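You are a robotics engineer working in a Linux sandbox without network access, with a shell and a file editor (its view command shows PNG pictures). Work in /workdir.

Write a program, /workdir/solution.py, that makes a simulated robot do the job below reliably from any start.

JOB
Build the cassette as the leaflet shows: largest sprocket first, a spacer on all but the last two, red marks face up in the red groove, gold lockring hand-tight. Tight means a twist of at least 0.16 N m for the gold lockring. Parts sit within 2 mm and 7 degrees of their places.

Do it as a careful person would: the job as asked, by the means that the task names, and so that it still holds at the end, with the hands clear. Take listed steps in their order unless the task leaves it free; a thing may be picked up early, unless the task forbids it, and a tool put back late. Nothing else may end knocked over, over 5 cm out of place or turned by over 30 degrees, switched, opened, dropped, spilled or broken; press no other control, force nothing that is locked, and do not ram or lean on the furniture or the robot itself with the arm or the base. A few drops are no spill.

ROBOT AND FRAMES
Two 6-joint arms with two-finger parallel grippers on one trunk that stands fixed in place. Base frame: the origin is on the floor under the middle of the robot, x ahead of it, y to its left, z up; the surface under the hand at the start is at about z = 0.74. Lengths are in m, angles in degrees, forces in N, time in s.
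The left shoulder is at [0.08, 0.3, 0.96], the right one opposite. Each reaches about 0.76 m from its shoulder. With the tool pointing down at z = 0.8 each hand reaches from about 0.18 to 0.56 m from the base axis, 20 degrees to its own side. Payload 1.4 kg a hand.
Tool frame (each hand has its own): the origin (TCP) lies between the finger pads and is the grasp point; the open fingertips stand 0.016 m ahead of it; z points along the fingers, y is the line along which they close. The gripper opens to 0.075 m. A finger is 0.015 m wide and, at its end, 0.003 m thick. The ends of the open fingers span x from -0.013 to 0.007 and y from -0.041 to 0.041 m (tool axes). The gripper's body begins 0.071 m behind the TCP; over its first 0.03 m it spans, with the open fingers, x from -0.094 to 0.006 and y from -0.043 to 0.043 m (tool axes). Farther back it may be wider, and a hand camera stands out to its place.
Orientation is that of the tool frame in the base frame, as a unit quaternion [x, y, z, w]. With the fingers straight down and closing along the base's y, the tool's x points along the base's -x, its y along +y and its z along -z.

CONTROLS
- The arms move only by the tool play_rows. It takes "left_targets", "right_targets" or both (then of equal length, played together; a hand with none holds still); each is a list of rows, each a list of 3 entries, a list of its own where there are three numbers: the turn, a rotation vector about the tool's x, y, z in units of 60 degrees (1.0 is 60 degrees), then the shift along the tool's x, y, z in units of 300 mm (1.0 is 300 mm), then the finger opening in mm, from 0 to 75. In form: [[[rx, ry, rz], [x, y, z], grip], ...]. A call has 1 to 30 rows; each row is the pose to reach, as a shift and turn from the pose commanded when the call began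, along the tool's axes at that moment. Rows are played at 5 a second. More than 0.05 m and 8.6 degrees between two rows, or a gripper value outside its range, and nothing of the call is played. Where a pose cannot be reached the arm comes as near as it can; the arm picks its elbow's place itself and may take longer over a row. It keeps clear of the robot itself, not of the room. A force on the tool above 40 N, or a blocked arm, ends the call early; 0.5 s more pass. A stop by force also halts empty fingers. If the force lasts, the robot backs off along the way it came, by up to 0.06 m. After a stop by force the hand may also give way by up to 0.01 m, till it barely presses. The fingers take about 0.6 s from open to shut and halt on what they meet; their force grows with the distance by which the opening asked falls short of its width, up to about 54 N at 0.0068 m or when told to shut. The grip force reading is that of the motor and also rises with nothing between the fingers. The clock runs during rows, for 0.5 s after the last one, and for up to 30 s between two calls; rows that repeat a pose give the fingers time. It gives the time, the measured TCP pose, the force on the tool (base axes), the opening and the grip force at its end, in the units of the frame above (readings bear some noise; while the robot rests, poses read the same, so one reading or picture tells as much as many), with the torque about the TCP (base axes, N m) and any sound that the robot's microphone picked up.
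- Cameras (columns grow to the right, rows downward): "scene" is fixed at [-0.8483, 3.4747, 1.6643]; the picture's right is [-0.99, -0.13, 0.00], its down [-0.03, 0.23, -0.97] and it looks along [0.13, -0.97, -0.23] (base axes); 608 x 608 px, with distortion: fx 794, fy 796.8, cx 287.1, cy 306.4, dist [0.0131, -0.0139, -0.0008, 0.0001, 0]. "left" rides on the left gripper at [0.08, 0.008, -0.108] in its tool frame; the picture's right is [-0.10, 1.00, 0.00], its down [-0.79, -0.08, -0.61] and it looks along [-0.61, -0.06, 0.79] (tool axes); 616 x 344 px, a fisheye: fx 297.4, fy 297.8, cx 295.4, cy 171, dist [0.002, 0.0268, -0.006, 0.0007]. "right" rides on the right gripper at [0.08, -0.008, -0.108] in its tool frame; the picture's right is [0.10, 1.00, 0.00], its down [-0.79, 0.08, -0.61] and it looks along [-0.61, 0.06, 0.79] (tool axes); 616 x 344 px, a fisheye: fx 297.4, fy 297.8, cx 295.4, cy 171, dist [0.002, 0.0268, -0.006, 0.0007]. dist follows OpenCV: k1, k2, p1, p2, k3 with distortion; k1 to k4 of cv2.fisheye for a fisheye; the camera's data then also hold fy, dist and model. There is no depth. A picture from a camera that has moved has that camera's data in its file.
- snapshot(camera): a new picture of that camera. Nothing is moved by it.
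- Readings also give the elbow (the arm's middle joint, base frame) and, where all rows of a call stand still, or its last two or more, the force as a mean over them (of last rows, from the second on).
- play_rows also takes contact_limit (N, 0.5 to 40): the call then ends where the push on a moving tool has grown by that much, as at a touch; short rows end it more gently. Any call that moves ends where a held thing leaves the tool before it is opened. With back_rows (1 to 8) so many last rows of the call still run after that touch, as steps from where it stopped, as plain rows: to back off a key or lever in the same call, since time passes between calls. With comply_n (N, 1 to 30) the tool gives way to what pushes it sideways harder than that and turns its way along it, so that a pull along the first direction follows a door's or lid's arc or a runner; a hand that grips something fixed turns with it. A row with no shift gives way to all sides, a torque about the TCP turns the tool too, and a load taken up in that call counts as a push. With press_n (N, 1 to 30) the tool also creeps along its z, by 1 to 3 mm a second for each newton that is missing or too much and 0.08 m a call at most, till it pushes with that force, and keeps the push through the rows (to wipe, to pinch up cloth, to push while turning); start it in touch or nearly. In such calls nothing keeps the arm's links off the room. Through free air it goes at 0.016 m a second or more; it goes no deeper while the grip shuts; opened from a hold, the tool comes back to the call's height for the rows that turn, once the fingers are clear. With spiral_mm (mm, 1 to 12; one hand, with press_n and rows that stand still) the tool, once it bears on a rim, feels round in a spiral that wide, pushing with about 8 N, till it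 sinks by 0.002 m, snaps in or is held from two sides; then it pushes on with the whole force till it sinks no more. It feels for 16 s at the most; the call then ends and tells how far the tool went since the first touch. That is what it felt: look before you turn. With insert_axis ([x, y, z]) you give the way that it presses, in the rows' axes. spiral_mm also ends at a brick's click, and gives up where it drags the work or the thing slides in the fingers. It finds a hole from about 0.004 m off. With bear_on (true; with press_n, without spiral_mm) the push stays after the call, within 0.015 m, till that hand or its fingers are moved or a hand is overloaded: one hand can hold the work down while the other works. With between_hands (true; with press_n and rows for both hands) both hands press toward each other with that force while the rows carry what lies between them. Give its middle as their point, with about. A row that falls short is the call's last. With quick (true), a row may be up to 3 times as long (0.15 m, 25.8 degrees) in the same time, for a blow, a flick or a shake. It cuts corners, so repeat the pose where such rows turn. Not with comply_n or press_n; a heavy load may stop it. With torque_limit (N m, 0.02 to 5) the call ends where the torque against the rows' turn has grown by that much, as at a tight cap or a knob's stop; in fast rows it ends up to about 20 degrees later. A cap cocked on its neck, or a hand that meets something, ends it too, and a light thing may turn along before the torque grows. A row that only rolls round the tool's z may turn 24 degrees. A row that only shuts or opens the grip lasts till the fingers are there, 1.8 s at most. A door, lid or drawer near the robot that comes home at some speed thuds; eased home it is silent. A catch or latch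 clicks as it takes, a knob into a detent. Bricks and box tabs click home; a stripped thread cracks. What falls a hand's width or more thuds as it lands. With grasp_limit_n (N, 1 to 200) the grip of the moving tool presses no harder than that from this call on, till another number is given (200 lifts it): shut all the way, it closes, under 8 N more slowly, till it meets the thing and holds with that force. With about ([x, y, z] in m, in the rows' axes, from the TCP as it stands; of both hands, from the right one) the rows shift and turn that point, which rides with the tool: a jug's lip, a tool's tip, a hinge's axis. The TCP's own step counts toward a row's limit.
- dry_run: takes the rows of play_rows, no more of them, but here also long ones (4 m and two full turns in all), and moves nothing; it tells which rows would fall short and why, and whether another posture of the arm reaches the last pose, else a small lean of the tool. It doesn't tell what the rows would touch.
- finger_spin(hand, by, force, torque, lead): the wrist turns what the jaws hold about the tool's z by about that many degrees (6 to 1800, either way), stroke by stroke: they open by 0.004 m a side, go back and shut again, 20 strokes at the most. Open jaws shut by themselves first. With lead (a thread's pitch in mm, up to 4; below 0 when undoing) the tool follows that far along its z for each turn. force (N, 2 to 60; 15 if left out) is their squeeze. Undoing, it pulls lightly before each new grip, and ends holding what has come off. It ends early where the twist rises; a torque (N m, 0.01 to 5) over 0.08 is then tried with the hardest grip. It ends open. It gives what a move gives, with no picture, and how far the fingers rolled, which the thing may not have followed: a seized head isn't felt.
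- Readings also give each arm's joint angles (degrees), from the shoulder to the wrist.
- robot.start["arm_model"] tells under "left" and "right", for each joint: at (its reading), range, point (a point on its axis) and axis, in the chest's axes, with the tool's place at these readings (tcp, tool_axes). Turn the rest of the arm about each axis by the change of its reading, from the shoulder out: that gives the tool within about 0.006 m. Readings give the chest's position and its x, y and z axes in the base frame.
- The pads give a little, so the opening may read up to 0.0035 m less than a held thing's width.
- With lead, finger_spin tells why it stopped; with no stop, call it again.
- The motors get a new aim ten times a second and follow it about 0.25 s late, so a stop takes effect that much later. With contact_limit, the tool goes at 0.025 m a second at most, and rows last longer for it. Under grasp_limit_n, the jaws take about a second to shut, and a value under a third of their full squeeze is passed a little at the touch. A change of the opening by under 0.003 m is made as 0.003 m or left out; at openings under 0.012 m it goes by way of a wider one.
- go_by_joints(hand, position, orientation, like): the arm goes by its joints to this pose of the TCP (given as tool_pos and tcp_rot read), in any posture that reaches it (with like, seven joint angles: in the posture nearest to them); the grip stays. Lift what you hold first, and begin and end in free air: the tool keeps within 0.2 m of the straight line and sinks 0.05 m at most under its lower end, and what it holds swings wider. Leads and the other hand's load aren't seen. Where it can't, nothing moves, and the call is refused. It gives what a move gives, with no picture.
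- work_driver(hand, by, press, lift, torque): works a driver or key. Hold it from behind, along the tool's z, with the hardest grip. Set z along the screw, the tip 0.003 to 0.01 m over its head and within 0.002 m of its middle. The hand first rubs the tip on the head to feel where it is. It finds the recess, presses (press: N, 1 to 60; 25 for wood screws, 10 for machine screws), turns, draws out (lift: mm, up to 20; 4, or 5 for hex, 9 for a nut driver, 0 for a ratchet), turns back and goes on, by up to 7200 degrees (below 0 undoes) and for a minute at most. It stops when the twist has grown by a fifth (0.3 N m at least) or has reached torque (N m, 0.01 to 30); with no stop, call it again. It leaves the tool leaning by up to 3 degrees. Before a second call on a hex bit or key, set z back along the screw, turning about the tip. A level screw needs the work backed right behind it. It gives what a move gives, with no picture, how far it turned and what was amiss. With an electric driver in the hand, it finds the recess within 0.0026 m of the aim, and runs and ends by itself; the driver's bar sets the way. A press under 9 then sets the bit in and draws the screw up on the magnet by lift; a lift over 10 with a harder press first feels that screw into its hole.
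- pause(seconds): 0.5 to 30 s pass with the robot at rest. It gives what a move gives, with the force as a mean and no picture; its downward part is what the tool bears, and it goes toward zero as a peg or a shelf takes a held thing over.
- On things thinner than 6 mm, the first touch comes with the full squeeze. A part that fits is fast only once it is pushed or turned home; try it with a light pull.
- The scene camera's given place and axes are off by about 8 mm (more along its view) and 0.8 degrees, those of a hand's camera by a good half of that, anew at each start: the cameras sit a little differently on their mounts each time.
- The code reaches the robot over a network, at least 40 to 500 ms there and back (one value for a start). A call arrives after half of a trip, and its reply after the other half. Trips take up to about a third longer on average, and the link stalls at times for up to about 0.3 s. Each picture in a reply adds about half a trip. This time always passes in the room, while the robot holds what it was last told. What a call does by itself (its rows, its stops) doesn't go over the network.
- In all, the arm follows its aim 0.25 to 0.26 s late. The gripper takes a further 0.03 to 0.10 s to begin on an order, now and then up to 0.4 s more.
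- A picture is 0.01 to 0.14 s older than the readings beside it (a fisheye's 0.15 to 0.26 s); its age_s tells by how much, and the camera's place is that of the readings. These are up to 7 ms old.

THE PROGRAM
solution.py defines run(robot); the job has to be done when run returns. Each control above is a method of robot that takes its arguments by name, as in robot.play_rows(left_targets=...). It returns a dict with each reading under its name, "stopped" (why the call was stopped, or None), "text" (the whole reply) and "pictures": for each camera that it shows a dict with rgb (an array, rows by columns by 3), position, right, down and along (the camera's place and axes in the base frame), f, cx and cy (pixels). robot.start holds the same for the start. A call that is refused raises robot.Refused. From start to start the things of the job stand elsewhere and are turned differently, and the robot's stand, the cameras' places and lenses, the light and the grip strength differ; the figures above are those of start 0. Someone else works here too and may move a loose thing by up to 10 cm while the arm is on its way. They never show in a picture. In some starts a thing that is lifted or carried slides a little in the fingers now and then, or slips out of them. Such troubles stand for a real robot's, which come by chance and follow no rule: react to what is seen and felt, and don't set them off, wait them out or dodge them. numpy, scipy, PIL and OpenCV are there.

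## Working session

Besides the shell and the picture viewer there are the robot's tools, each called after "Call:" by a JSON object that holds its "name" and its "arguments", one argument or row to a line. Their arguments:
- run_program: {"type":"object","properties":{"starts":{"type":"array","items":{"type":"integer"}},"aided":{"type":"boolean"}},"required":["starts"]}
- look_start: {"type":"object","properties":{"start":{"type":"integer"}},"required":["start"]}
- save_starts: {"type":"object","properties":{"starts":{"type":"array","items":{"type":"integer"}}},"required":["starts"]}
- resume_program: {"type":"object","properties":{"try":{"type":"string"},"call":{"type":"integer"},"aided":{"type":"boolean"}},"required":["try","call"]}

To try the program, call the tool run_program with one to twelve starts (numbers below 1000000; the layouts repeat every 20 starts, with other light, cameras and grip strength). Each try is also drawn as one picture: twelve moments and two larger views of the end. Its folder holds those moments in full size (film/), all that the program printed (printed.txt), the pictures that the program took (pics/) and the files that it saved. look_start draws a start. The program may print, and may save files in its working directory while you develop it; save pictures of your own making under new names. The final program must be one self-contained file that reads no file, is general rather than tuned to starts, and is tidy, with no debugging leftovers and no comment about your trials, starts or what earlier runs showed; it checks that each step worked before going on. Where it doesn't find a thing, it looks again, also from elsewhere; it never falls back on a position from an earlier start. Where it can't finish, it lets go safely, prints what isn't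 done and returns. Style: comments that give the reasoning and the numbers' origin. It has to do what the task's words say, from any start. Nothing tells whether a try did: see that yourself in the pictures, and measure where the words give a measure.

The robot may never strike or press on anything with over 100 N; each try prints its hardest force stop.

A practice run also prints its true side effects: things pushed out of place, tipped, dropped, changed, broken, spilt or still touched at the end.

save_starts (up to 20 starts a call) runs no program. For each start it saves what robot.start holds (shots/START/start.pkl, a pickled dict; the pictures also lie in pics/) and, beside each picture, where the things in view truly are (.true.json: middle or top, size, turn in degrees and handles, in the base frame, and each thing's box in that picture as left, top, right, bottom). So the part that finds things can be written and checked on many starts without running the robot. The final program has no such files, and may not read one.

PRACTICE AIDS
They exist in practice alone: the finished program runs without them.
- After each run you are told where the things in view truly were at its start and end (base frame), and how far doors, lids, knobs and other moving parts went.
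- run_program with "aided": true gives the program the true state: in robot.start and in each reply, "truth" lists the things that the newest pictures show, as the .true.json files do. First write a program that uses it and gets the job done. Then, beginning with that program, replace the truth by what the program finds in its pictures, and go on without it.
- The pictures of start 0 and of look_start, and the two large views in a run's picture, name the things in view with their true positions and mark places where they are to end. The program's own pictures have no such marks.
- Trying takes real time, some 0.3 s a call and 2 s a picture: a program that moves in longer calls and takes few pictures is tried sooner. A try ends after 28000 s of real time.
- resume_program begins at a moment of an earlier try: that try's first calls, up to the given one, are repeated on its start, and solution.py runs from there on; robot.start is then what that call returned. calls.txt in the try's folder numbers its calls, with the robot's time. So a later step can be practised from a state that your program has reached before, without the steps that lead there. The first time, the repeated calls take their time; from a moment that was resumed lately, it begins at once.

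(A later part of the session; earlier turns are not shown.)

```bash
cd /workdir; cat src/j_picks.py src/k_hub.py
```

```text
# ---------------------------------------------------------------------------
# Taking the parts from their racks and pegs
# ---------------------------------------------------------------------------

def hub_headings(bench, arm):
    """The first and the last heading, going clockwise, from which a dipping hand reaches the top of the hub."""
    top = bench.board.hub[:3, 3]
    good = [heading for heading in range(-120, 121, 5) if all(
        reach(arm, moved(rim_grip(heading, DIP, 0), top + rise * UP), 6) is not None for rise in (-10, 35))]
    if not good:
        raise Trouble(f"the {arm.side} hand can't reach the hub")
    return max(good), min(good)


def usual_grip(bench, arm, part):
    """The grip that suits this arm best at the hub."""
    if not part.rim_hold:
        return face_grip(part, arm.outward)
    # The lockring is set on from where the longest clockwise stroke begins.
    heading = hub_headings(bench, arm)[0] - 5 if part.name == "lockring" else -30 * arm.outward
    return rim_grip(heading, DIP, *part.rim_hold)


def pick_racked(bench, part):
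    """Pinch a standing sprocket from above, over its mark, and draw it out of its slot."""
    board = bench.board
    arm, mark = bench.nearer(board.marks[part.teeth]), placed(board.hub, board.marks[part.teeth])
    grip, ahead, left = usual_grip(bench, arm, part), board.hub[:3, 0], board.hub[:3, 1]

    def above(tool, rise, back=0):
        return leaned(arm, moved(tool, rise * UP - back * ahead), -left)

    arm.grip = 24
    bench.go(arm, above(board.rack_pose(mark) @ grip, 45, 85))
    picture = arm.look()
    seen = [picture.on_level(pixel, mark[2]) for pixel, _ in picture.red_spots()]
    found = min(seen, key=lambda place: norm(place - mark), default=None)
    say("mark", None if found is None else found - mark)  #D
    if found is None or norm(found - mark) > 25:
        raise Trouble(f"the {part.name} isn't in its rack")
    tool = above(board.rack_pose(found) @ grip, 0)
    arm.slide(above(tool, 45), above(tool, 22), speed=15)
    arm.lower_to(tool, 1.8)
    say("at pick", difference(arm.true(), tool), np.degrees(np.arccos(-tool[2, 2])).round())  #D
    arm.set_grip(0)
    held = arm.true()
    say("gripped", arm.opening, arm.squeeze, difference(held, tool))  #D
    # The slot lets the sprocket lean by just a degree; rocking it keeps it from binding.
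    arm.slide(*[above(moved(held, 1.5 * (-1) ** k * ahead, 0.5 * (-1) ** (k // 2) * UP), 3 * k) for k in range(1, 9)], speed=4)
    say("lifted", arm.opening, arm.force, difference(arm.true(), held)[2])  #D
    if difference(arm.true(), held)[2] < 10:
        raise Trouble(f"the {part.name} sticks in its rack")
    arm.slide(above(tool, 45), speed=6)
    if not arm.holds():
        raise Trouble(f"the {part.name} isn't in the fingers")
    bench.carry(part, arm, grip, True)


def roomiest_turn(bench, arm, place, grip):
    """How a round part on a peg is best thought of as turned, to leave the hand with this grip most room."""
    def room_at(heading):
        joints = reach(arm, moved(rim_grip(heading, DIP, 0), place + 14 * UP), 6)
        return -99 if joints is None else min(bench.room.gaps(arm, joints)[:2].min(), 25) - abs(heading + 20 * arm.outward) / 10

    return pose(place, (max(range(-60, 61, 10), key=room_at) - azimuth(grip[:3, 2])) * UP)


def lift_by_rim(bench, arm, part, where, grip, light=0):
    """Take a part off its peg, shutting the fingers to `light` at first."""
    tool = where @ grip
    arm.slide(arm.led(moved(tool, 15 * UP)))
    arm.lower_to(tool, 1.2)
    say("at pick", difference(arm.true(), tool))  #D
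    arm.set_grip(light)
    say("gripped", arm.opening, arm.squeeze, difference(arm.true(), tool))  #D
    arm.slide(moved(arm.true(), 22 * UP), speed=3)
    say("lifted", arm.opening, arm.squeeze, difference(arm.true(), tool)[2], arm.force)  #D
    if difference(arm.true(), tool)[2] < 8:
        raise Trouble(f"the {part.name} sticks on its peg")
    arm.set_grip(part.firm)
    arm.slide(moved(tool, 50 * UP))
    say("firm", arm.opening, arm.squeeze)  #D
    if not arm.holds():
        raise Trouble(f"the {part.name} isn't in the fingers")
    bench.carry(part, arm, grip, True)


def pick_spacer(bench, part):
    arm = bench.nearer(part.peg)
    grip = usual_grip(bench, arm, part)
    where = roomiest_turn(bench, arm, placed(bench.board.hub, part.peg), grip)
    arm.grip = 2 * part.radius + 16
    bench.go(arm, moved(where @ grip, 45 * UP), 15)
    # The white peg shows far more clearly than the black spacer round it.
    found, support = find(arm.look(), circle(PEG_RADIUS, 0, 48, 1), where, (4, 4, 1.5, 0.3, 0.3, 0.01), 16)
    say("peg", difference(found, where), round(support, 2))  #D
    if support < 0.5:
        raise Trouble("a spacer's peg isn't where it was")
    # At full squeeze the pads sink in by 2 mm and would hold the peg's foot too, which is
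    # nearly as wide as the spacer. So they squeeze firmly only once they are above it.
    lift_by_rim(bench, arm, part, frame(found[:3, 3] - 0.5 * UP, UP, where[:3, 0]), grip, 38)


def see_lockring(bench, arm, part, where, grip, rise):
    """Go above the lockring and find the level pose of its top."""
    bench.park(bench.other(arm))
    arm.grip = 2 * part.radius + 16
    bench.go(arm, moved(where @ grip, rise * UP), 12)
    # From aslant the flange's lower edge shows too, and would be taken for the upper one.
    heading = azimuth(grip[:3, 2])
    outline = np.vstack([part.outline, arc(part.radius, heading + 110, heading + 250, 16, height=-FLANGE)])
    picture = arm.look()
    found, support = find(picture, outline, where, (4, 4, 1, 0.3, 0.3, 0.01), 22)
    note(picture, outline, found)  #D
    say("lockring", difference(found, where), support)  #D
    if support < 0.4:
        raise Trouble("the lockring isn't where it was")
    return frame(found[:3, 3], UP, where[:3, 0])


def pick_lockring(bench, part):
    arm = bench.nearer(part.peg)
    grip = usual_grip(bench, arm, part)
    where = roomiest_turn(bench, arm, placed(bench.board.hub, (*part.peg[:2], LOCKRING_ABOVE_PEGS - HUB_ABOVE_PEGS)), grip)
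    lift_by_rim(bench, arm, part, see_lockring(bench, arm, part, where, grip, 45), grip)


def see_smallest(bench, arm, part, grip):
    """Go above the smallest sprocket and find its pose on its peg."""
    middle = placed(bench.board.hub, bench.board.pegs[-1]) + 1.5 * UP
    bench.park(bench.other(arm))
    arm.grip = OPEN - 5
    bench.go(arm, moved(pose(middle) @ grip, 45 * UP), 15)
    picture = arm.look()
    guesses = [pose(middle + rise * UP, turn * UP) for turn in range(0, 30, 5) for rise in (-8, 0, 8)]
    score, found = hunt(picture, part.plain, guesses, 30, (4, 4, 5, 0.5, 0.5, 5))
    note(picture, part.plain, found)  #D
    say("smallest", difference(found, pose(middle)), score)  #D
    found = with_mark(picture, part, found) if score > 0.45 else None
    if found is None:
        raise Trouble(f"the {part.name} isn't on its peg")
    return frame(found[:3, 3], UP, found[:3, 0])


def turn_smallest(bench):
    """The smallest sprocket lies flat, and its mark has to point toward the groove's side before a
    dipping hand can bring it to the hub. An upright hand turns it on its peg, while the hub is still bare."""
    part, board = sprocket(SMALLEST), bench.board
    arm = bench.nearer(board.pegs[-1])
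    middle = azimuth(placed(board.hub, board.pegs[-1]) - arm.points[0])
    for _ in range(4):
        where = see_smallest(bench, arm, part, hand_pose((0, 0, 15), middle, 90, 0))
        turn = wrapped(azimuth(board.hub[:3, 0]) - azimuth(where[:3, 0]))
        if abs(turn) < 20:
            return
        # Each pad takes two teeth; its middle is 3 mm off the tool's axis.
        heading = middle - turn / 2
        heading += wrapped(azimuth(where[:3, 0]) + 15 - heading, 30)
        tool = hand_pose(where[:3, 3] + (TIP_Z - 8) * UP - 3 * level(heading), heading, 90, 0)
        arm.slide(moved(tool, 45 * UP, turn / 4 * UP), moved(tool, 30 * UP), speed=20)
        arm.slide(arm.led(moved(tool, 15 * UP)))
        arm.lower_to(tool, 1.2)
        arm.set_grip(0)
        say("gripped", arm.opening, arm.squeeze, difference(arm.true(), tool))  #D
        arm.try_slide(*[moved(tool, -3 * UP, share * turn * UP, where[:3, 3]) for share in np.arange(1, 13) / 12], speed=25)
        say("turned", arm.opening, arm.squeeze, difference(arm.true(), tool))  #D
        arm.set_grip(OPEN - 5)
        arm.slide(moved(arm.true(), 50 * UP))
    raise Trouble(f"the {part.name} doesn't turn on its peg")


def pick_smallest(bench, part):
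    arm = bench.nearer(part.peg)
    grip = usual_grip(bench, arm, part)
    lift_by_rim(bench, arm, part, see_smallest(bench, arm, part, grip), grip)


# ---------------------------------------------------------------------------
# Putting a part on the hub
# ---------------------------------------------------------------------------
# A bore goes over the splines only within half a millimetre, finer than these arms
# can be placed. But they are soft, so a commanded path lets the part find its own way.
# Each step: height of the underside above the hub, ahead, aside (mm), tilt, turn (degrees).

# Tilted and 3 mm short, the bore's near edge drops beside the hub; pushed ahead it
# hooks on there and is centred, then the part is laid level and rocked into the grooves.
HOOKING = [(3, -3, 0, 6, 0), (-8, -3, 0, 6, 0), (-10, 3, 0, 5, 0), (-12, 2, 0, 0, 0),
           (-14, 1, 2, -2, 4), (-14, 1, -2, -2, -4), (-14, -2.5, 0, 0, 0)]
# The lockring's collar goes inside the hub; resting on the rim, it is led round in a circle.
STIRRING = ([(3, 0, 0, 0, 0), (-8, 0, 0, 0, 0)] + [(-8, *(3.5 * level(angle)), 0) for angle in range(0, 361, 45)]
            + [(-8, 0, 0, 0, 0), (-8, -10, 0, 0, 0)])


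def over_hub(bench, part, rise, ahead=0, aside=0, tilt=0, turn=0, grip=None):
    """The tool's pose that puts the part's underside so high above the hub; `ahead`
    counts away from the hand, and `tilt` lowers the side that is next to the hand."""
    hub, grip = bench.board.hub, part.grip if grip is None else grip
    forward = level(azimuth((hub @ grip)[:3, 2]))
    left = np.cross(UP, forward)
    return moved(hub @ pose((0, 0, part.thickness)) @ grip,
                 rise * UP + ahead * forward + aside * left, turn * UP - tilt * left, hub[:3, 3])


def above_hub(bench, part):
    """Where the middle of a held part's underside is, in the hub's frame, going by the arm's readings."""
    return placed(inverse(bench.board.hub) @ part.in_hand(), (0, 0, -part.thickness))


def in_reach(arm, tool):
    """Near its shoulder an arm can't hold the hand level; there the hand may dip a little more."""
    return leaned(arm, tool, np.cross(UP, level(azimuth(tool[:3, 2]))))


def serves(bench, arm, part, grip):
    """Whether the arm can bring the part onto the hub with this grip."""
    return (norm(difference(grip, usual_grip(bench, arm, part))[3:]) < 12
            or all(reach(arm, over_hub(bench, part, rise, grip=grip), 3) is not None for rise in (25, -8)))


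def watch(bench, part, berth):
    """Bring the free hand's camera over the hub; returns the hub's pose as that camera sees it."""
    arm, board = part.arm, bench.board
    eye = bench.other(arm)
    eye.grip = 0
    for _ in range(3):
        steps = [(2, 0, 0, 0), (25, 0, 0, 0), (bench.top, 0, 0, 0), (-8, 3, 0, 6), (-8, 0, 0, -6)]
        postures = np.array([reach(arm, in_reach(arm, over_hub(bench, part, *step)), 2) for step in steps] + [arm.joints])
        middles, radii = spheres(arm, postures, part.spheres())
        busy = np.vstack(middles), np.tile(radii, len(postures))
        posture = watching_posture(bench.room, eye, board.hub[:3, 3], spheres(arm, postures[0]), busy, berth=berth)
        sight = (eye.true(posture) @ eye.mount)[:3, 3] - board.hub[:3, 3]  #D
        say("watch", posture, round(np.degrees(np.arccos(unit(sight)[2]))), round(norm(sight)))  #D
        bench.room.travel(eye, posture, 18)
        hub = board.see_hub(eye.look())
        if hub is not None:
            return hub
        bench.refind_board(eye)
    raise Trouble("the hub wasn't seen")


def see_held(bench, part, hub, loose=False):
    """The held part's pose in the hub's frame, or None if the free hand's camera doesn't show it."""
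    arm = part.arm
    expected, picture = hub @ inverse(bench.board.hub) @ part.in_hand(), bench.other(arm).look()
    tool, spread = expected @ part.grip, (3, 3, 1.5, 2, 2, 4 if part.teeth else 0.01)

    def search(turn, pixels):
        guess = moved(expected, turn=turn * UP, about=placed(tool, (0, 0, TIP_Z / 2)))
        outline = part.outline[~hidden(picture, placed(guess, part.outline[:, :3]), tool, arm.opening)]
        found, support = find(picture, outline, guess, spread, pixels)
        # The teeth alone also fit with the sprocket turned by a tooth.
        mark = picture.project(placed(found, (-19.3, 0, 0)))[None, None]
        return support - 0.2 * (part.teeth > 0 and picture.sample(mark, picture.redness()).item() < 0.15), found

    results = [search(0, 14)]
    if results[0][0] < 0.65 and loose:
        # It may have slid, or swung about the pads.
        widest = 0 if not part.teeth else 24 if part.rim_hold else 100
        results += [search(turn, 26) for turn in range(-widest, widest + 1, 4)]
    support, found = max(results, key=lambda result: result[0])
    note(picture, part.outline, found)  #D
    say("held", difference(inverse(hub) @ found, pose((0, 0, part.thickness))), round(support, 2), "kin", difference(found, expected), arm.force)  #D
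    # Half of the black spacer is lost against the black hub.
    return inverse(hub) @ found if support > (0.45 if part.teeth else 0.28) else None


def enter(bench, part, hub, path, entered):
    """Get the held part started on the hub. Returns how the hand trails its command in free air."""
    arm, planned = part.arm, part.grip
    bench.go(arm, in_reach(arm, over_hub(bench, part, 25)), 12, 25)
    for turn in (0, 0, -2.5, 2.5, -4, 4):
        arm.slide(arm.led(in_reach(arm, over_hub(bench, part, 7))), speed=5)
        seen, lag = see_held(bench, part, hub, True), arm.lag()
        if seen is None:
            raise Trouble(f"the {part.name} isn't seen in the fingers")
        # What the camera shows corrects both the grip and what is left of the arm's errors.
        bench.carry(part, arm, inverse(bench.board.hub @ seen) @ arm.true(), True)
        if norm(difference(part.grip, planned)[3:]) > 18:
            part.ready = serves(bench, arm, part, part.grip)
            raise Trouble(f"the {part.name} has swung in the fingers")
        steps = np.multiply(path, (1, 1, 1, 1, part.teeth > 0)) + (0, 0, 0, 0, turn)
        arm.try_slide(*[arm.led(in_reach(arm, over_hub(bench, part, *step)), lag) for step in steps], speed=2.5)
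        if not arm.holds():
            raise Trouble(f"the {part.name} has left the fingers")
        seen = see_held(bench, part, hub)
        say("height", above_hub(bench, part))  #D
        # A hand that only rests on the hub sinks by 4 mm at most.
        if above_hub(bench, part)[2] < -7 or seen is not None and entered(seen):
            return lag
        arm.slide(*[arm.led(in_reach(arm, over_hub(bench, part, rise)), lag) for rise in (5, 20)], speed=5)
        say("raised", above_hub(bench, part), arm.force)  #D
        if above_hub(bench, part)[2] < 7:
            return lag                  # it doesn't come away, so it has caught after all
    raise Trouble(f"the {part.name} doesn't go onto the hub")


def seated(bench, part, picture, hub):
    """Whether the picture shows the part on top of the stack."""
    seat = hub @ pose((0, 0, bench.top + part.thickness))
    if part.name == "lockring":
        return golden(picture, hub @ pose((0, 0, 8)))
    if not part.teeth:
        # A spacer is a quarter as light as the steel just outside it; steel in the hub's shade, over half.
        inner, outer = (along_ring(picture, seat, radius) for radius in (19.3, 22.8))
        say("SEATED", part.name, round(inner / outer, 2), truth(part.name))  #D
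        return inner < 0.43 * outer
    points = placed(seat, part.plain[:, :3])
    covered = np.any([hidden(picture, points, arm.true(), arm.opening) for arm in bench.arms.values() if arm is not picture.arm], 0)
    found, support = find(picture, part.plain[~covered], seat, (1, 1, 8, 3, 3, 3), 6)
    note(picture, part.plain, found)  #D
    say("SEATED", part.name, difference(inverse(seat) @ found, np.eye(4)), round(support, 2), truth(part.name))  #D
    return support > 0.46 and difference(found, seat)[2] < 9 and norm(difference(found, seat)[:2]) < 3


def put_on(bench, part, berth):
    """Slide a sprocket or a spacer down the hub, and see that it lies on the stack."""
    arm, hub = part.arm, watch(bench, part, berth)
    lag = enter(bench, part, hub, HOOKING, lambda seen: norm(seen[:2, 3]) < 2 and seen[2, 3] < part.thickness - 2.3)
    # The fingertips reach up to 3 mm below the part, and the soft arm may aim 2 mm too low. Near
    # the shoulder the wrist can't hold the hand level all the way down; the part drops the rest.
    lowest = bench.top + (-2 if bench.top == -BODY_LENGTH else -1 if part.teeth == SMALLEST else 1)
    rise = next((rise for rise in np.arange(lowest, 0, 2) if reach(arm, arm.led(over_hub(bench, part, rise), lag), 2) is not None), None)
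    down = arm.true() if rise is None else over_hub(bench, part, rise)
    if rise is not None:
        arm.try_slide(arm.led(down, lag), speed=3)
    say("down", above_hub(bench, part)[2].round(1), "aim", round(lowest, 1), rise, arm.force, arm.torque)  #D
    back = -level(azimuth(down[:3, 2]))
    dip = np.cross(back, UP)
    bench.carry(part)
    if part.rim_hold:
        arm.set_grip(2 * part.radius + 10)
        away = [moved(down, 15 * back + 12 * UP), moved(down, 80 * back + (20 - lowest) * UP)]
    else:
        # The lower finger is drawn out from under the sprocket, sloping down so as not to lift it.
        arm.set_grip(7)
        away = [leaned(arm, moved(down, 26 * back, 6 * dip, placed(down, (0, 0, TIP_Z))), dip)]
        away.append(leaned(arm, moved(away[0], 45 * back + 20 * UP, 10 * dip), dip))
    arm.slide(away[0], speed=4)
    arm.slide(away[1], speed=10)
    if not seated(bench, part, bench.other(arm).look(), hub):
        raise Trouble(f"the {part.name} isn't seen on the stack")


class Wrench:
    """A dipping hand that turns the lockring clockwise, stroke by stroke, swinging round the hub's axis."""

    def __init__(self, bench, part):
        self.bench, self.part, self.arm = bench, part, bench.nearer(part.peg)
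        self.wide = 2 * part.radius + 15
        self.start = None               # the tool's pose at the flange of a ring that isn't screwed in yet
        self.axis = self.heading = self.sweep = None
        self.first = None               # the height at which the ring's top was first felt

    def take_stand(self, axis, start):
        self.axis, self.start, self.heading = axis, start, azimuth(start[:3, 2])
        self.sweep = self.heading - hub_headings(self.bench, self.arm)[1]

    def set_on(self, bench, part, berth):
        """Set the held ring into the hub's thread and give it a first stroke."""
        self.arm = arm = part.arm
        lag = enter(bench, part, watch(bench, part, berth), STIRRING, lambda seen: norm(seen[:2, 3]) < 1.7)
        arm.slide(arm.led(over_hub(bench, part, -7), lag), speed=4)
        bench.park(bench.other(arm))
        self.take_stand(bench.board.hub[:3, 3], over_hub(bench, part, -1))
        self.stroke(self.start)
        # Aiming 18 mm higher is a pull of about 4 N, well under the weight of the hub.
        turned = arm.true()
        arm.slide(moved(turned, 18 * UP), speed=5)
        say("pulled", difference(arm.true(), turned), arm.force)  #D
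        if difference(arm.true(), turned)[2] > 7:
            raise Trouble("the lockring hasn't caught the thread")
        arm.slide(turned)
        bench.carry(part)
        self.swing_back()

    def round_hub(self, tool, first, last):
        return [moved(tool, turn=-angle * UP, about=self.axis) for angle in np.linspace(first, last, 10)]

    def stroke(self, tool):
        """One stroke, bearing down lightly. Tells whether the ring ran freely, and how far the hand turned."""
        arm, before = self.arm, self.arm.true()
        free = arm.try_slide(*self.round_hub(moved(tool, -5 * UP), 0, self.sweep), speed=30, torque_limit=STROKE_TORQUE)
        say("stroke", free, round(difference(before, arm.true())[5]), arm.opening, arm.torque, arm.lag())  #D
        return free, difference(before, arm.true())[5]

    def swing_back(self):
        self.arm.set_grip(self.wide)
        above = moved(self.start, 12 * UP)
        self.arm.slide(*self.round_hub(above, self.heading - azimuth(self.arm.true()[:3, 2]), -3), above, speed=40)

    def feel_top(self):
        """The tool's pose when the half-shut fingertips rest on the ring's top face."""
        arm = self.arm
        arm.set_grip(28)
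        arm.slide(arm.led(moved(self.start, -8 * UP)), speed=3)
        touch = moved(self.start, difference(arm.true(), self.start)[2] * UP)
        say("touch", difference(arm.true(), self.start), arm.force, arm.lag())  #D
        arm.slide(moved(self.start, 12 * UP))
        arm.set_grip(self.wide)
        return touch

    def regrip(self, tool):
        arm = self.arm
        for attempt in range(4):
            arm.slide(arm.led(moved(tool, 8 * UP)))
            arm.lower_to(moved(tool, -0.7 * attempt * UP), 1.8)
            arm.set_grip(0)
            say("regrip", arm.opening, difference(arm.true(), tool))  #D
            if -6 < arm.opening - 2 * LOCKRING_RADIUS < 1:
                return
            self.swing_back()
        raise Trouble("the lockring's flange isn't in the fingers")

    def twist(self):
        """Twist further by small steps; tells whether the ring held the full torque."""
        arm = self.arm
        before = arm.true()  #D
        for _ in range(10):
            arm.slide(moved(arm.true(arm.command), turn=-2.5 * UP, about=self.axis), rest=3)
            say("twist", arm.torque, arm.force, difference(before, arm.true())[5].round(1), arm.opening)  #D
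            if arm.torque[2] > TIGHTENING_TORQUE:
                return arm.holds()
        return False

    def tighten(self):
        bench, part = self.bench, self.part
        if self.start is None or norm(difference(self.start, self.arm.true())) > 40:
            # The hand isn't at the ring, so it has to find it first.
            grip = usual_grip(bench, self.arm, part)
            top = see_lockring(bench, self.arm, part, bench.board.hub @ pose((FLANGE + 3) * UP), grip, 25)
            self.take_stand(top[:3, 3], moved(top @ grip, 3 * UP))
        top = self.feel_top()
        self.first = top[2, 3] if self.first is None else self.first
        for _ in range(30):
            # The fingertips have to stay clear of the sprocket under the flange.
            tool = moved(top, (1.3 - FLANGE) * UP)
            self.regrip(tool)
            free, angle = self.stroke(tool)
            top = moved(top, -angle / 360 * THREAD_PITCH * UP)
            self.swing_back()
            if not free:
                top = self.feel_top()
                say("descent", self.first - top[2, 3], DEV["r"].truth.get("gold lockring") if DEV and "truth" in DEV["r"].__dict__ else "")  #D
                self.regrip(moved(top, (1.6 - FLANGE) * UP))
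                tight = self.twist()
                self.swing_back()
                # It runs about 5 mm down to the sprocket; a ring that is tight much sooner is only jammed.
                if tight and self.first - top[2, 3] > 3.5:
                    return self.arm.slide(moved(self.arm.true(), 30 * UP))
        raise Trouble("the lockring doesn't get tight")
```

```bash
cd /workdir; cat src/l_rescue.py src/m_main.py
```

```text
# ---------------------------------------------------------------------------
# When a part has slipped: find it, pick it up, and pass it from hand to hand
# ---------------------------------------------------------------------------

def sighted(bench, picture, part, outline, face, span, tilt, count=90):
    """Score and pose of a part's face that lies about as given, turned by half a tooth at most."""
    random, pitch = bench.room.random, 360 / max(part.teeth, 1)
    guesses = [face @ pose(random.normal(size=3) * (0, 0, 4), random.normal(size=3) * (tilt, tilt, 0))
               @ pose(turn=random.uniform(-0.5, 0.5) * pitch * (part.teeth > 0) * UP) for _ in range(count)]
    score, found = hunt(picture, outline, guesses, span, (5, 5, 8, 5, 5, 5 if part.teeth else 0.01))
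    if part.teeth:
        # Real teeth don't fit half a tooth farther on; other edges do.
        score -= max(0, matched(picture, outline, found @ pose(turn=pitch / 2 * UP), 0)[0])
    if part.name == "lockring" and not golden(picture, found):
        score = 0
    return score, found


def levelled(part, face):
    """A picture tells a smooth ring's tilt only to about 10 degrees; within that, it lies flat."""
    return frame(face[:3, 3], UP, face[:3, 0]) if not part.teeth and face[2, 2] > np.cos(np.radians(11)) else face


def spot(bench, picture, part):
    """Score and pose of the likeliest place on the board for a lost part."""
    board, floor, eye, corners = bench.board, bench.floor(), picture.camera[:3, 3], ((-225, -350), (135, 350))
    if part.name == "lockring":
        patches = [picture.on_level(rim, floor[2, 3] + 8) for rim in picture.rims(picture.goldness() > 0.4, 40)]
        rings = [pose(patch.mean(0)) for patch in patches if 14 < norm(patch - patch.mean(0), axis=1).mean() < 25]
        return float(len(rings) > 0), min(rings, key=lambda ring: norm(ring[:3, 3] - eye), default=None)
    if part.teeth:
        guesses = jagged_rings(picture, pitch_radius(part.teeth), floor, *corners)
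    else:
        guesses = smooth_rings(picture, part.plain, floor @ pose(part.thickness / 2 * UP), *corners)
    # What lies in line with a thing of the same look, or with the stack, is that thing.
    sights, fresh = lookalikes(bench, part) - eye, []

    def new(guess):
        return norm(np.cross(sights, unit(guess[:3, 3] - eye)), axis=1).min() > 12

    for guess in filter(new, guesses):
        if len(fresh) < 8 and all(norm(difference(guess, other) * (1, 1, 0, 0.6, 0.6, 0)) > 15 for other in fresh):
            fresh.append(guess)
    results = [sighted(bench, picture, part, part.plain, guess, 8, 3) for guess in fresh]
    return max((result for result in results if new(result[1])), key=lambda result: result[0], default=(0, None))


def lookalikes(bench, part):
    board = bench.board
    if not part.teeth:
        return placed(board.hub, board.pegs + [board.lockring, (0, 0, bench.top)])
    racked = [board.marks[teeth] - MARK_RADIUS * UP for teeth in bench.racked if teeth != part.teeth]
    return placed(board.hub, racked + [board.pegs[-1]] * (part.teeth != SMALLEST) + [(0, 0, bench.top)])


def examine(bench, part, face):
    """A part's pose from a close look at one of its faces; None if it isn't there."""
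    if part.name == "lockring":
        # Its two faces look alike from straight above. From aslant, the collar shows on the underside.
        picture = bench.scan(face[:3, 3], 150, unit(UP + 0.6 * unit(bench.nearer(placed(inverse(bench.board.hub), face[:3, 3])).points[0] - face[:3, 3])))
        (score, face), turn = max(((sighted(bench, picture, part, outline, face, 20, 18, 400), turn) for outline, turn
                                   in ((part.plain, np.eye(4)), (part.under, part.flip))), key=lambda entry: entry[0][0])
        note(picture, part.plain if turn[2, 2] > 0 else part.under, face)  #D
        say("close", round(score, 2), turn[2, 2], face[:3, 2:].T.ravel(), lies(part))  #D
        return levelled(part, face) @ turn if score > 0.45 else None
    picture = bench.scan(face[:3, 3], max(160, 3.6 * part.radius), unit(UP + face[:3, 2]))
    score, face = sighted(bench, picture, part, part.plain, face, 16, 3, 200)
    note(picture, part.plain, face)  #D
    say("close", round(score, 2), face[:3, 2:].T.ravel(), lies(part))  #D
    return right_way_up(picture, part, face) if score > 0.5 else None


def right_way_up(picture, part, face):
    """A sprocket's or a spacer's pose from that of the face which the picture shows."""
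    if not part.teeth:
        return levelled(part, face)
    marked = with_mark(picture, part, face)
    part.marked = marked is not None
    return marked if part.marked else by_bore(picture, part, face) @ part.flip


def locate(bench, part, near):
    """The pose of a part that lies or leans on the board, searching outward from a place; None if it isn't there."""
    places = placed(bench.floor(), [(x, y, 0) for x in (-140, 20) for y in (-250, -90, 90, 250)])
    for place in sorted(places, key=lambda place: norm((place - near)[:2])):
        score, face = spot(bench, bench.scan(place, 270), part)
        say("spotted", round(score, 2), None if face is None else face[:3, 2:].T.ravel())  #D
        where = examine(bench, part, face) if score > 0.3 else None
        if where is not None:
            return where
    return None


def look_at_hub(bench, part):
    """Tells whether a part that was lost at the hub has dropped into its place, and if it lies
    across the top of the hub instead, its pose."""
    picture = bench.scan(bench.board.hub[:3, 3], 165)
    hub = bench.board.see_hub(picture)
    if hub is not None and seated(bench, part, picture, hub):
        return True, None
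    score, face = sighted(bench, picture, part, part.plain, (bench.board.hub if hub is None else hub) @ pose(part.thickness * UP), 35, 4, 200)
    say("on top", round(score, 2), difference(face, bench.board.hub))  #D
    return False, right_way_up(picture, part, face) if score > 0.5 and difference(face, bench.board.hub)[2] > -4 else None


def leeway(bench, arm, where, hold, others, load=None):
    """The least room, in mm, that the arm has on its way into a hold, and -99 if it can't reach."""
    postures = []
    for step in hold.steps[::-1]:
        postures.append(reach(arm, where @ step, 2.5))
        if postures[-1] is None:
            return -99
    own = spheres(arm, np.array(postures), load, hold.opening)
    return min(bench.room.from_boxes(own, hold.lands).min(), apart(own, others, BERTH).min(), 2 * arm.from_stops(postures))


def between(one, opening, hold):
    """The room that a hand at the pose `one` leaves another hand on its way into a hold of the same part."""
    first, second = hand_spheres(opening), hand_spheres(hold.opening)
    steps = np.array([placed(step, second[:, :3]) for step in hold.steps])
    return apart((steps, second[:, 3]), (placed(one, first[:, :3]), first[:, 3]), BERTH, len(HAND)).min()


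def ready_after(bench, arm, part, hold):
    """Whether the arm can bring the part onto the hub with this hold."""
    return hold.final and (not part.teeth or abs(azimuth(hold.grip[:3, 2])) < 65 and serves(bench, arm, part, hold.grip))


def final_holds(bench, arm, part):
    """The holds that serve this arm at the hub, the likest to its usual grip first."""
    usual = usual_grip(bench, arm, part)
    good = [hold for hold in holds(part) if ready_after(bench, arm, part, hold)]
    return sorted(good, key=lambda hold: norm(difference(hold.grip, usual)[3:]))


def approach(bench, arm, part, where, hold, span):
    """Go to the first step of a hold and see from there how the part truly lies."""
    arm.grip = hold.opening
    bench.go(arm, where @ hold.steps[0], 12)
    picture, outline = arm.look(), part.plain if hold.face[2, 2] > 0 else part.under
    score, face = sighted(bench, picture, part, outline, where @ hold.face, span, 3, 150)
    note(picture, outline, face)  #D
    say("approach", round(score, 2), difference(face @ hold.face, where))  #D
    if score < 0.3:
        raise Trouble(f"the {part.name} isn't where it was thought to be")
    marked = with_mark(picture, part, face) if part.teeth else None
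    if marked is not None:
        part.marked = True
        return marked
    if not part.marked and hold.face[2, 2] > 0:
        return face @ part.flip         # the mark was looked for on the wrong face
    return face @ hold.face


def take(arm, part, where, hold, lying):
    """Go on into the hold and shut the fingers. Returns the grip."""
    *way, tool = [where @ step for step in hold.steps[1:]]
    back = unit(way[-1][:3, 3] - tool[:3, 3])
    arm.slide(*map(arm.led, way), speed=12)
    if lying and hold.lands:
        # A thin part is only caught if the fingertips bear on the board; where it stands clear, they go deeper.
        arm.land(tool, back)
        tool = moved(tool, min(difference(arm.true(), tool)[:3] @ back, 0) * back)
    else:
        arm.lower_to(tool, 2, back)
    arm.set_grip(hold.shut)
    say("taken", arm.opening, round(hold.width, 1), arm.squeeze, difference(arm.true(), where @ hold.grip))  #D
    if not arm.holds() or arm.opening > hold.width + 5:
        raise Trouble(f"the {part.name} isn't in the fingers")
    grip = inverse(where) @ tool
    if hold.lands and not part.rim_hold:
        # The outer finger may have passed over the rim, into a window.
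        grip = moved(grip, unit(grip[:3, 1] * (grip[:3, 1] @ grip[:3, 3])) * (arm.opening - hold.width) / 2)
    return grip


def note_hold(bench, arm, part, hold, grip):
    if hold.final and not part.teeth:
        # A round part has no direction of its own, and a spacer has no top.
        grip = hold.face @ grip
        grip = pose(turn=(azimuth(usual_grip(bench, arm, part)[:3, 2]) - azimuth(grip[:3, 2])) * UP) @ grip
    bench.carry(part, arm, grip, part.marked and ready_after(bench, arm, part, hold))


def best_hold(bench, part, where):
    """The arm and the hold for a lying part that have most room and leave the shortest way to a grip for the hub."""
    options = []
    for arm in bench.arms.values():
        other = bench.other(arm)
        others, finals = spheres(other, other.joints), final_holds(bench, other, part)[:4]
        for hold in holds(part, True):
            tool, normal = where @ hold.grip, (where @ hold.face)[:3, 2]
            if normal[2] < 0 or tool[2, 2] > 0.1 or tool[:3, 2] @ unit(tool[:3, 3] - arm.points[0]) < 0:
                continue
            room = leeway(bench, arm, where, hold, others)
            if room < 1 or reach(arm, moved(tool, 30 * UP), 2) is None:
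                continue
            if ready_after(bench, arm, part, hold):
                prospect = 20
            elif part.name == "spacer":
                prospect = 0
            else:
                prospect = max((min(between(hold.grip, hold.opening, final), 10) - 3 * rank for rank, final in enumerate(finals)), default=0)
            # With a finger in the bore, the grip is the surer the more upright the hand stands.
            slant = (hold.lands and hold.width < part.radius) * (1 + normal @ tool[:3, 2])
            # Chance keeps a hold that has failed from being chosen again and again.
            options.append((2 * min(room, 12) + max(prospect, -25) - 60 * slant + bench.room.random.normal() * 3, room, arm, hold))
    if not options:
        raise Trouble(f"the {part.name} lies where no hand can take it")
    _, room, arm, hold = max(options, key=lambda option: option[0])
    say("pick_up", len(options), round(_), round(room), arm.side, hold.lands, hold.final, hold.face[2, 2], round(hold.width), part.marked, (where @ hold.grip)[:3, 2], round(np.degrees(np.arcsin(abs(hold.grip[2, 2])))))  #D
    return arm, hold


def pick_up(bench, part, where):
    for arm in bench.arms.values():
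        bench.park(arm)
    arm, hold = best_hold(bench, part, where)
    found = approach(bench, arm, part, where, hold, 20)
    if norm(difference(found, where)[3:]) > 25:
        raise Trouble(f"the {part.name} lies otherwise than it seemed")
    grip = take(arm, part, levelled(part, found @ hold.face) @ hold.face, hold, True)
    held = arm.true()
    arm.slide(moved(held, 35 * UP), speed=3)
    if not arm.holds() or difference(arm.true(), held)[2] < 15:
        raise Trouble(f"the {part.name} doesn't come up with the fingers")
    note_hold(bench, arm, part, hold, grip)


def meeting(bench, part, choice):
    """A posture for the arm that holds the part, and the hold, of those given, that the other hand can take there.
    The meeting is in front of the hub and low over the board, so that a part that slips stays on it."""
    holder, taker, random = part.arm, bench.other(part.arm), bench.room.random
    best, found = (-np.inf, None, None), 0
    for _ in range(6000 if choice else 0):
        hold = choice[random.integers(len(choice))]
        where = bench.board.hub @ pose(random.uniform((-160, -130, -60), (-50, 130, 50)), Rotation.random(random_state=random).as_rotvec(degrees=True))
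        tools = where @ part.grip, where @ hold.grip
        if any(tool[2, 2] > 0.1 or tool[:3, 2] @ unit(tool[:3, 3] - arm.points[0]) < 0.35 for arm, tool in zip((holder, taker), tools)):
            continue
        posture = reach(holder, tools[0], 5)
        if posture is None:
            continue
        own = spheres(holder, posture, opening=holder.opening + RELEASE)
        room = leeway(bench, taker, where, hold, own)
        if room < 2 or reach(holder, tools[0] @ pose(-45 * UP), 2) is None:
            continue
        room = min(room, bench.room.gaps(holder, posture)[0] - 10, 2 * holder.from_stops(posture))
        # The part's weight should not twist it between either pair of pads.
        twist = sum(abs(np.cross(where[:3, 3] - tool[:3, 3], UP) @ tool[:3, 1]) for tool in tools)
        if room >= 2:
            best, found = max(best, (min(room, 16) - twist / 8 - where[2, 3] / 30, posture, hold), key=lambda entry: entry[0]), found + 1
        if found == 12:
            break
    say("meeting", len(choice), found, _ if choice else 0, best[0])  #D
    return best[1:]


def hand_over(bench, part):
    """Let the other hand take the part: in a hold for the hub if the holder leaves room for one, else in one that
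    makes that room. If its look shows that the plan was wrong, the part stays where it is, better known."""
    holder, taker = part.arm, bench.other(part.arm)
    bench.park(taker)

    def room_for(hold):
        # Till the mark has been seen, the look has to show the face that should bear it.
        return between(part.grip, holder.opening + RELEASE, hold) if part.marked or hold.face[2, 2] > 0 else -99

    finals = [hold for hold in final_holds(bench, taker, part) if room_for(hold) > 2]
    posture, hold = meeting(bench, part, finals[:1])
    if hold is None:
        posture, hold = meeting(bench, part, finals[1:6])
    if hold is None:
        aims = final_holds(bench, holder, part)[:4]
        others = [hold for hold in holds(part) if (hold.width > part.radius or not hold.lands) and room_for(hold) > 2]
        others.sort(key=lambda hold: -min(room_for(hold), max(between(hold.grip, hold.opening, aim) for aim in aims)))
        posture, hold = meeting(bench, part, others[:10])
    if hold is None:
        raise Trouble(f"the hands find no way to pass the {part.name}")
    bench.room.travel(holder, posture, 15, 30)
    expected = part.in_hand()
    say("hand_over", holder.side, hold.final, hold.lands, hold.face[2, 2], round(azimuth(hold.grip[:3, 2])), expected[:3, 2:].T.ravel(), holder.true()[:3, 2], (expected @ hold.grip)[:3, 2])  #D
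    where = approach(bench, taker, part, expected, hold, 35)
    bench.carry(part, holder, inverse(where) @ holder.true(), False)
    if norm(difference(where, expected)[3:]) > 25 or leeway(bench, taker, where, hold, spheres(holder, holder.joints)) < -3:
        return
    grip = take(taker, part, where, hold, False)
    holder.set_grip(min(holder.opening + RELEASE, OPEN))
    note_hold(bench, taker, part, hold, grip)
    holder.slide(holder.true() @ pose(-45 * UP), speed=6)
    if not taker.holds():
        raise Trouble(f"the {part.name} fell between the hands")
    bench.park(holder)


def set_down(bench, part):
    """Lay the held part on a free spot of the board and let go."""
    arm, other, floor, random = part.arm, bench.other(part.arm), bench.floor(), bench.room.random
    bench.park(other)
    rim = placed(inverse(part.grip), np.vstack([part.radius * level(np.arange(0, 360, 20)), [-part.thickness * UP]]))
    options = []
    for _ in range(1500):
        tool = hand_pose(placed(floor, random.uniform((-150, -250, 0), (0, 250, 0))), *random.uniform((-90, 35, -110), (90, 90, 110)))
        tool = moved(tool, (floor[2, 3] + 2 - placed(tool, np.vstack([rim, PAD_CORNER]))[:, 2].min()) * UP)
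        hold = Hold([moved(tool, 45 * UP), tool], tool, None, arm.opening + RELEASE, None, None, False, True)
        room = leeway(bench, arm, np.eye(4), hold, spheres(other, other.joints), part.spheres())
        # The flatter it is laid, the less it topples.
        options.append((min(room, 15) + 20 * abs((tool @ inverse(part.grip))[2, 2]) - 50 * (room < 1), tool))
    tool = max(options, key=lambda option: option[0])[1]
    bench.go(arm, moved(tool, 45 * UP), 12)
    arm.try_slide(arm.led(tool), speed=4)
    bench.carry(part)
    arm.set_grip(min(arm.opening + RELEASE, OPEN))
    arm.slide(arm.true() @ pose(-45 * UP), speed=6)
    bench.park(arm)


# ---------------------------------------------------------------------------
# The job
# ---------------------------------------------------------------------------

# With the hub no farther off than this, an upright hand reaches all racks.
WORKING_X = 502
ATTEMPTS = 8


def withdraw(bench):
    """After a mishap, bring both hands into free air. A part stays in the fingers unless the hub holds on to it."""
    def on_hub():
        return norm(above_hub(bench, part)[:2]) < 25 and above_hub(bench, part)[2] < 8

    part = bench.carried
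    if part is not None and part.arm.holds() and on_hub():
        with suppress(Trouble):
            arm, height = part.arm, above_hub(bench, part)[2]
            arm.slide(*[in_reach(arm, moved(arm.true(), (rise - height) * UP)) for rise in (10, 28)], speed=4)
    if part is not None and (not part.arm.holds() or on_hub()):
        bench.carry(part)
    for arm in bench.arms.values():
        if part is not None and arm is part.arm:
            continue
        with suppress(Trouble):
            if arm.holds():
                arm.set_grip(min(arm.opening + RELEASE, OPEN))
            if bench.room.gaps(arm, arm.joints)[:2].min() < 15:
                arm.try_slide(leaned(arm, arm.true() @ pose(-45 * UP), np.cross(UP, arm.true()[:3, 2])), speed=6)
        with suppress(Trouble):
            bench.park(arm)


def persist(bench, step, attempts=3):
    """Do a step that carries nothing. After a mishap, withdraw, look for the board anew, and try again."""
    for attempt in range(attempts):
        try:
            if attempt:
                bench.refind_board(*bench.arms.values())
            return step()
        except Trouble as trouble:
            say("TROUBLE", trouble)  #D
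            withdraw(bench)
            if attempt == attempts - 1:
                raise
            print(f"Trying again: {trouble}.")


def find_again(bench, part):
    """Look for a part that isn't in a hand after a mishap, and pick it up if it lies about.
    Tells whether it has dropped into its place on the hub."""
    hub, where = bench.board.hub, None
    if part.lost_at is None:
        # It was never lifted, so the whole board may have been moved.
        bench.refind_board(*bench.arms.values())
        near = placed(bench.board.hub, bench.board.marks.get(part.teeth, part.peg))
    else:
        near = part.lost_at
        if norm((near - hub[:3, 3])[:2]) < 60:
            in_place, where = look_at_hub(bench, part)
            if in_place:
                return True
    where = locate(bench, part, near) if where is None else where
    if where is not None:
        bench.racked.discard(part.teeth)
        bench.furnish()
        part.lost_at = where[:3, 3]
        pick_up(bench, part, where)
    return False


def add(bench, part, pick, mount):
    """Get a part onto the hub: `pick` takes it from its place and `mount` puts it on."""
    mishaps = 0                     # since it was last picked up
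    for attempt in range(ATTEMPTS):
        try:
            if mishaps >= 3 and part.arm is not None:
                set_down(bench, part)
            if part.arm is None:
                mishaps = 0
                if attempt and find_again(bench, part):
                    break
            if part.arm is None:
                pick(bench, part)
                bench.racked.discard(part.teeth)
                bench.furnish()
            if part.name == "spacer" and not part.ready:
                # It is too slight for two hands; from a free spot it can be taken in a better way.
                set_down(bench, part)
                continue
            for _ in range(4):
                if not part.ready:
                    hand_over(bench, part)
            if not part.ready:
                raise Trouble(f"no grip on the {part.name} serves at the hub")
            # If the robot has halted the hands as too near each other, the watching one has to stand farther off.
            mount(bench, part, BERTH + 10 * mishaps)
            break
        except Trouble as trouble:
            say("TROUBLE", trouble, lies(part))  #D
            print(f"Trying again: {trouble}.")
            mishaps += 1
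            withdraw(bench)
            state(bench, part)  #D
    else:
        raise Trouble(f"the {part.name} couldn't be put on")
    bench.top += part.thickness
    bench.furnish()


def add_spacer(bench, teeth):
    """Add the spacer for a sprocket: from its side of the board while there is one, the farthest first."""
    part, side = spacer(), bench.board.marks[teeth][1]
    bench.spacers.sort(key=lambda peg: (peg[1] * side > 0, peg[0]))
    part.peg = bench.spacers.pop()
    add(bench, part, pick_spacer, put_on)


def add_smallest(bench):
    part = sprocket(SMALLEST)
    part.peg = bench.board.pegs[-1]
    add(bench, part, pick_smallest, put_on)


def add_lockring(bench):
    part = lockring()
    part.peg = bench.board.lockring
    wrench = Wrench(bench, part)
    add(bench, part, pick_lockring, wrench.set_on)
    persist(bench, wrench.tighten)


def prepare(bench):
    """Find the work, draw the board within reach, and turn the smallest sprocket."""
    def draw_near():
        for _ in range(3):
            if bench.board.hub[0, 3] > WORKING_X + 12:
                bench.shift_board(WORKING_X - bench.board.hub[0, 3])

    bench.survey()
    persist(bench, draw_near)
    # If it doesn't turn on its peg, it can still be turned by passing it from hand to hand.
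    with suppress(Trouble):
        persist(bench, lambda: turn_smallest(bench), 2)


def tidy_up(bench):
    """Lay down what is still held, and push the board back to where it stood."""
    if bench.carried is not None:
        set_down(bench, bench.carried)
    for _ in range(3):
        if abs(bench.pulled) > 25:
            bench.shift_board(bench.pulled - 8)


def run(robot):
    bench = Bench(robot)
    steps = [("preparing", partial(prepare, bench))]
    for teeth in RACKED:
        steps.append((f"the {teeth}-tooth sprocket", partial(add, bench, sprocket(teeth), pick_racked, put_on)))
        if teeth != RACKED[-1]:
            steps.append(("its spacer", partial(add_spacer, bench, teeth)))
    steps += [("the smallest sprocket", partial(add_smallest, bench)), ("the lockring", partial(add_lockring, bench))]
    for number, (_, step) in enumerate(steps):
        try:
            step()
            state(bench, None, f"done{number}")  #D
        except Trouble as trouble:
            print(f"Stopped: {trouble}. Not done: {', '.join(name for name, _ in steps[number:])}.")
            break
    else:
        print("The cassette is built and its lockring is tight.")
    try:
        persist(bench, partial(tidy_up, bench))
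    except Trouble as trouble:
        print(f"Not tidied up: {trouble}.")
    withdraw(bench)
```

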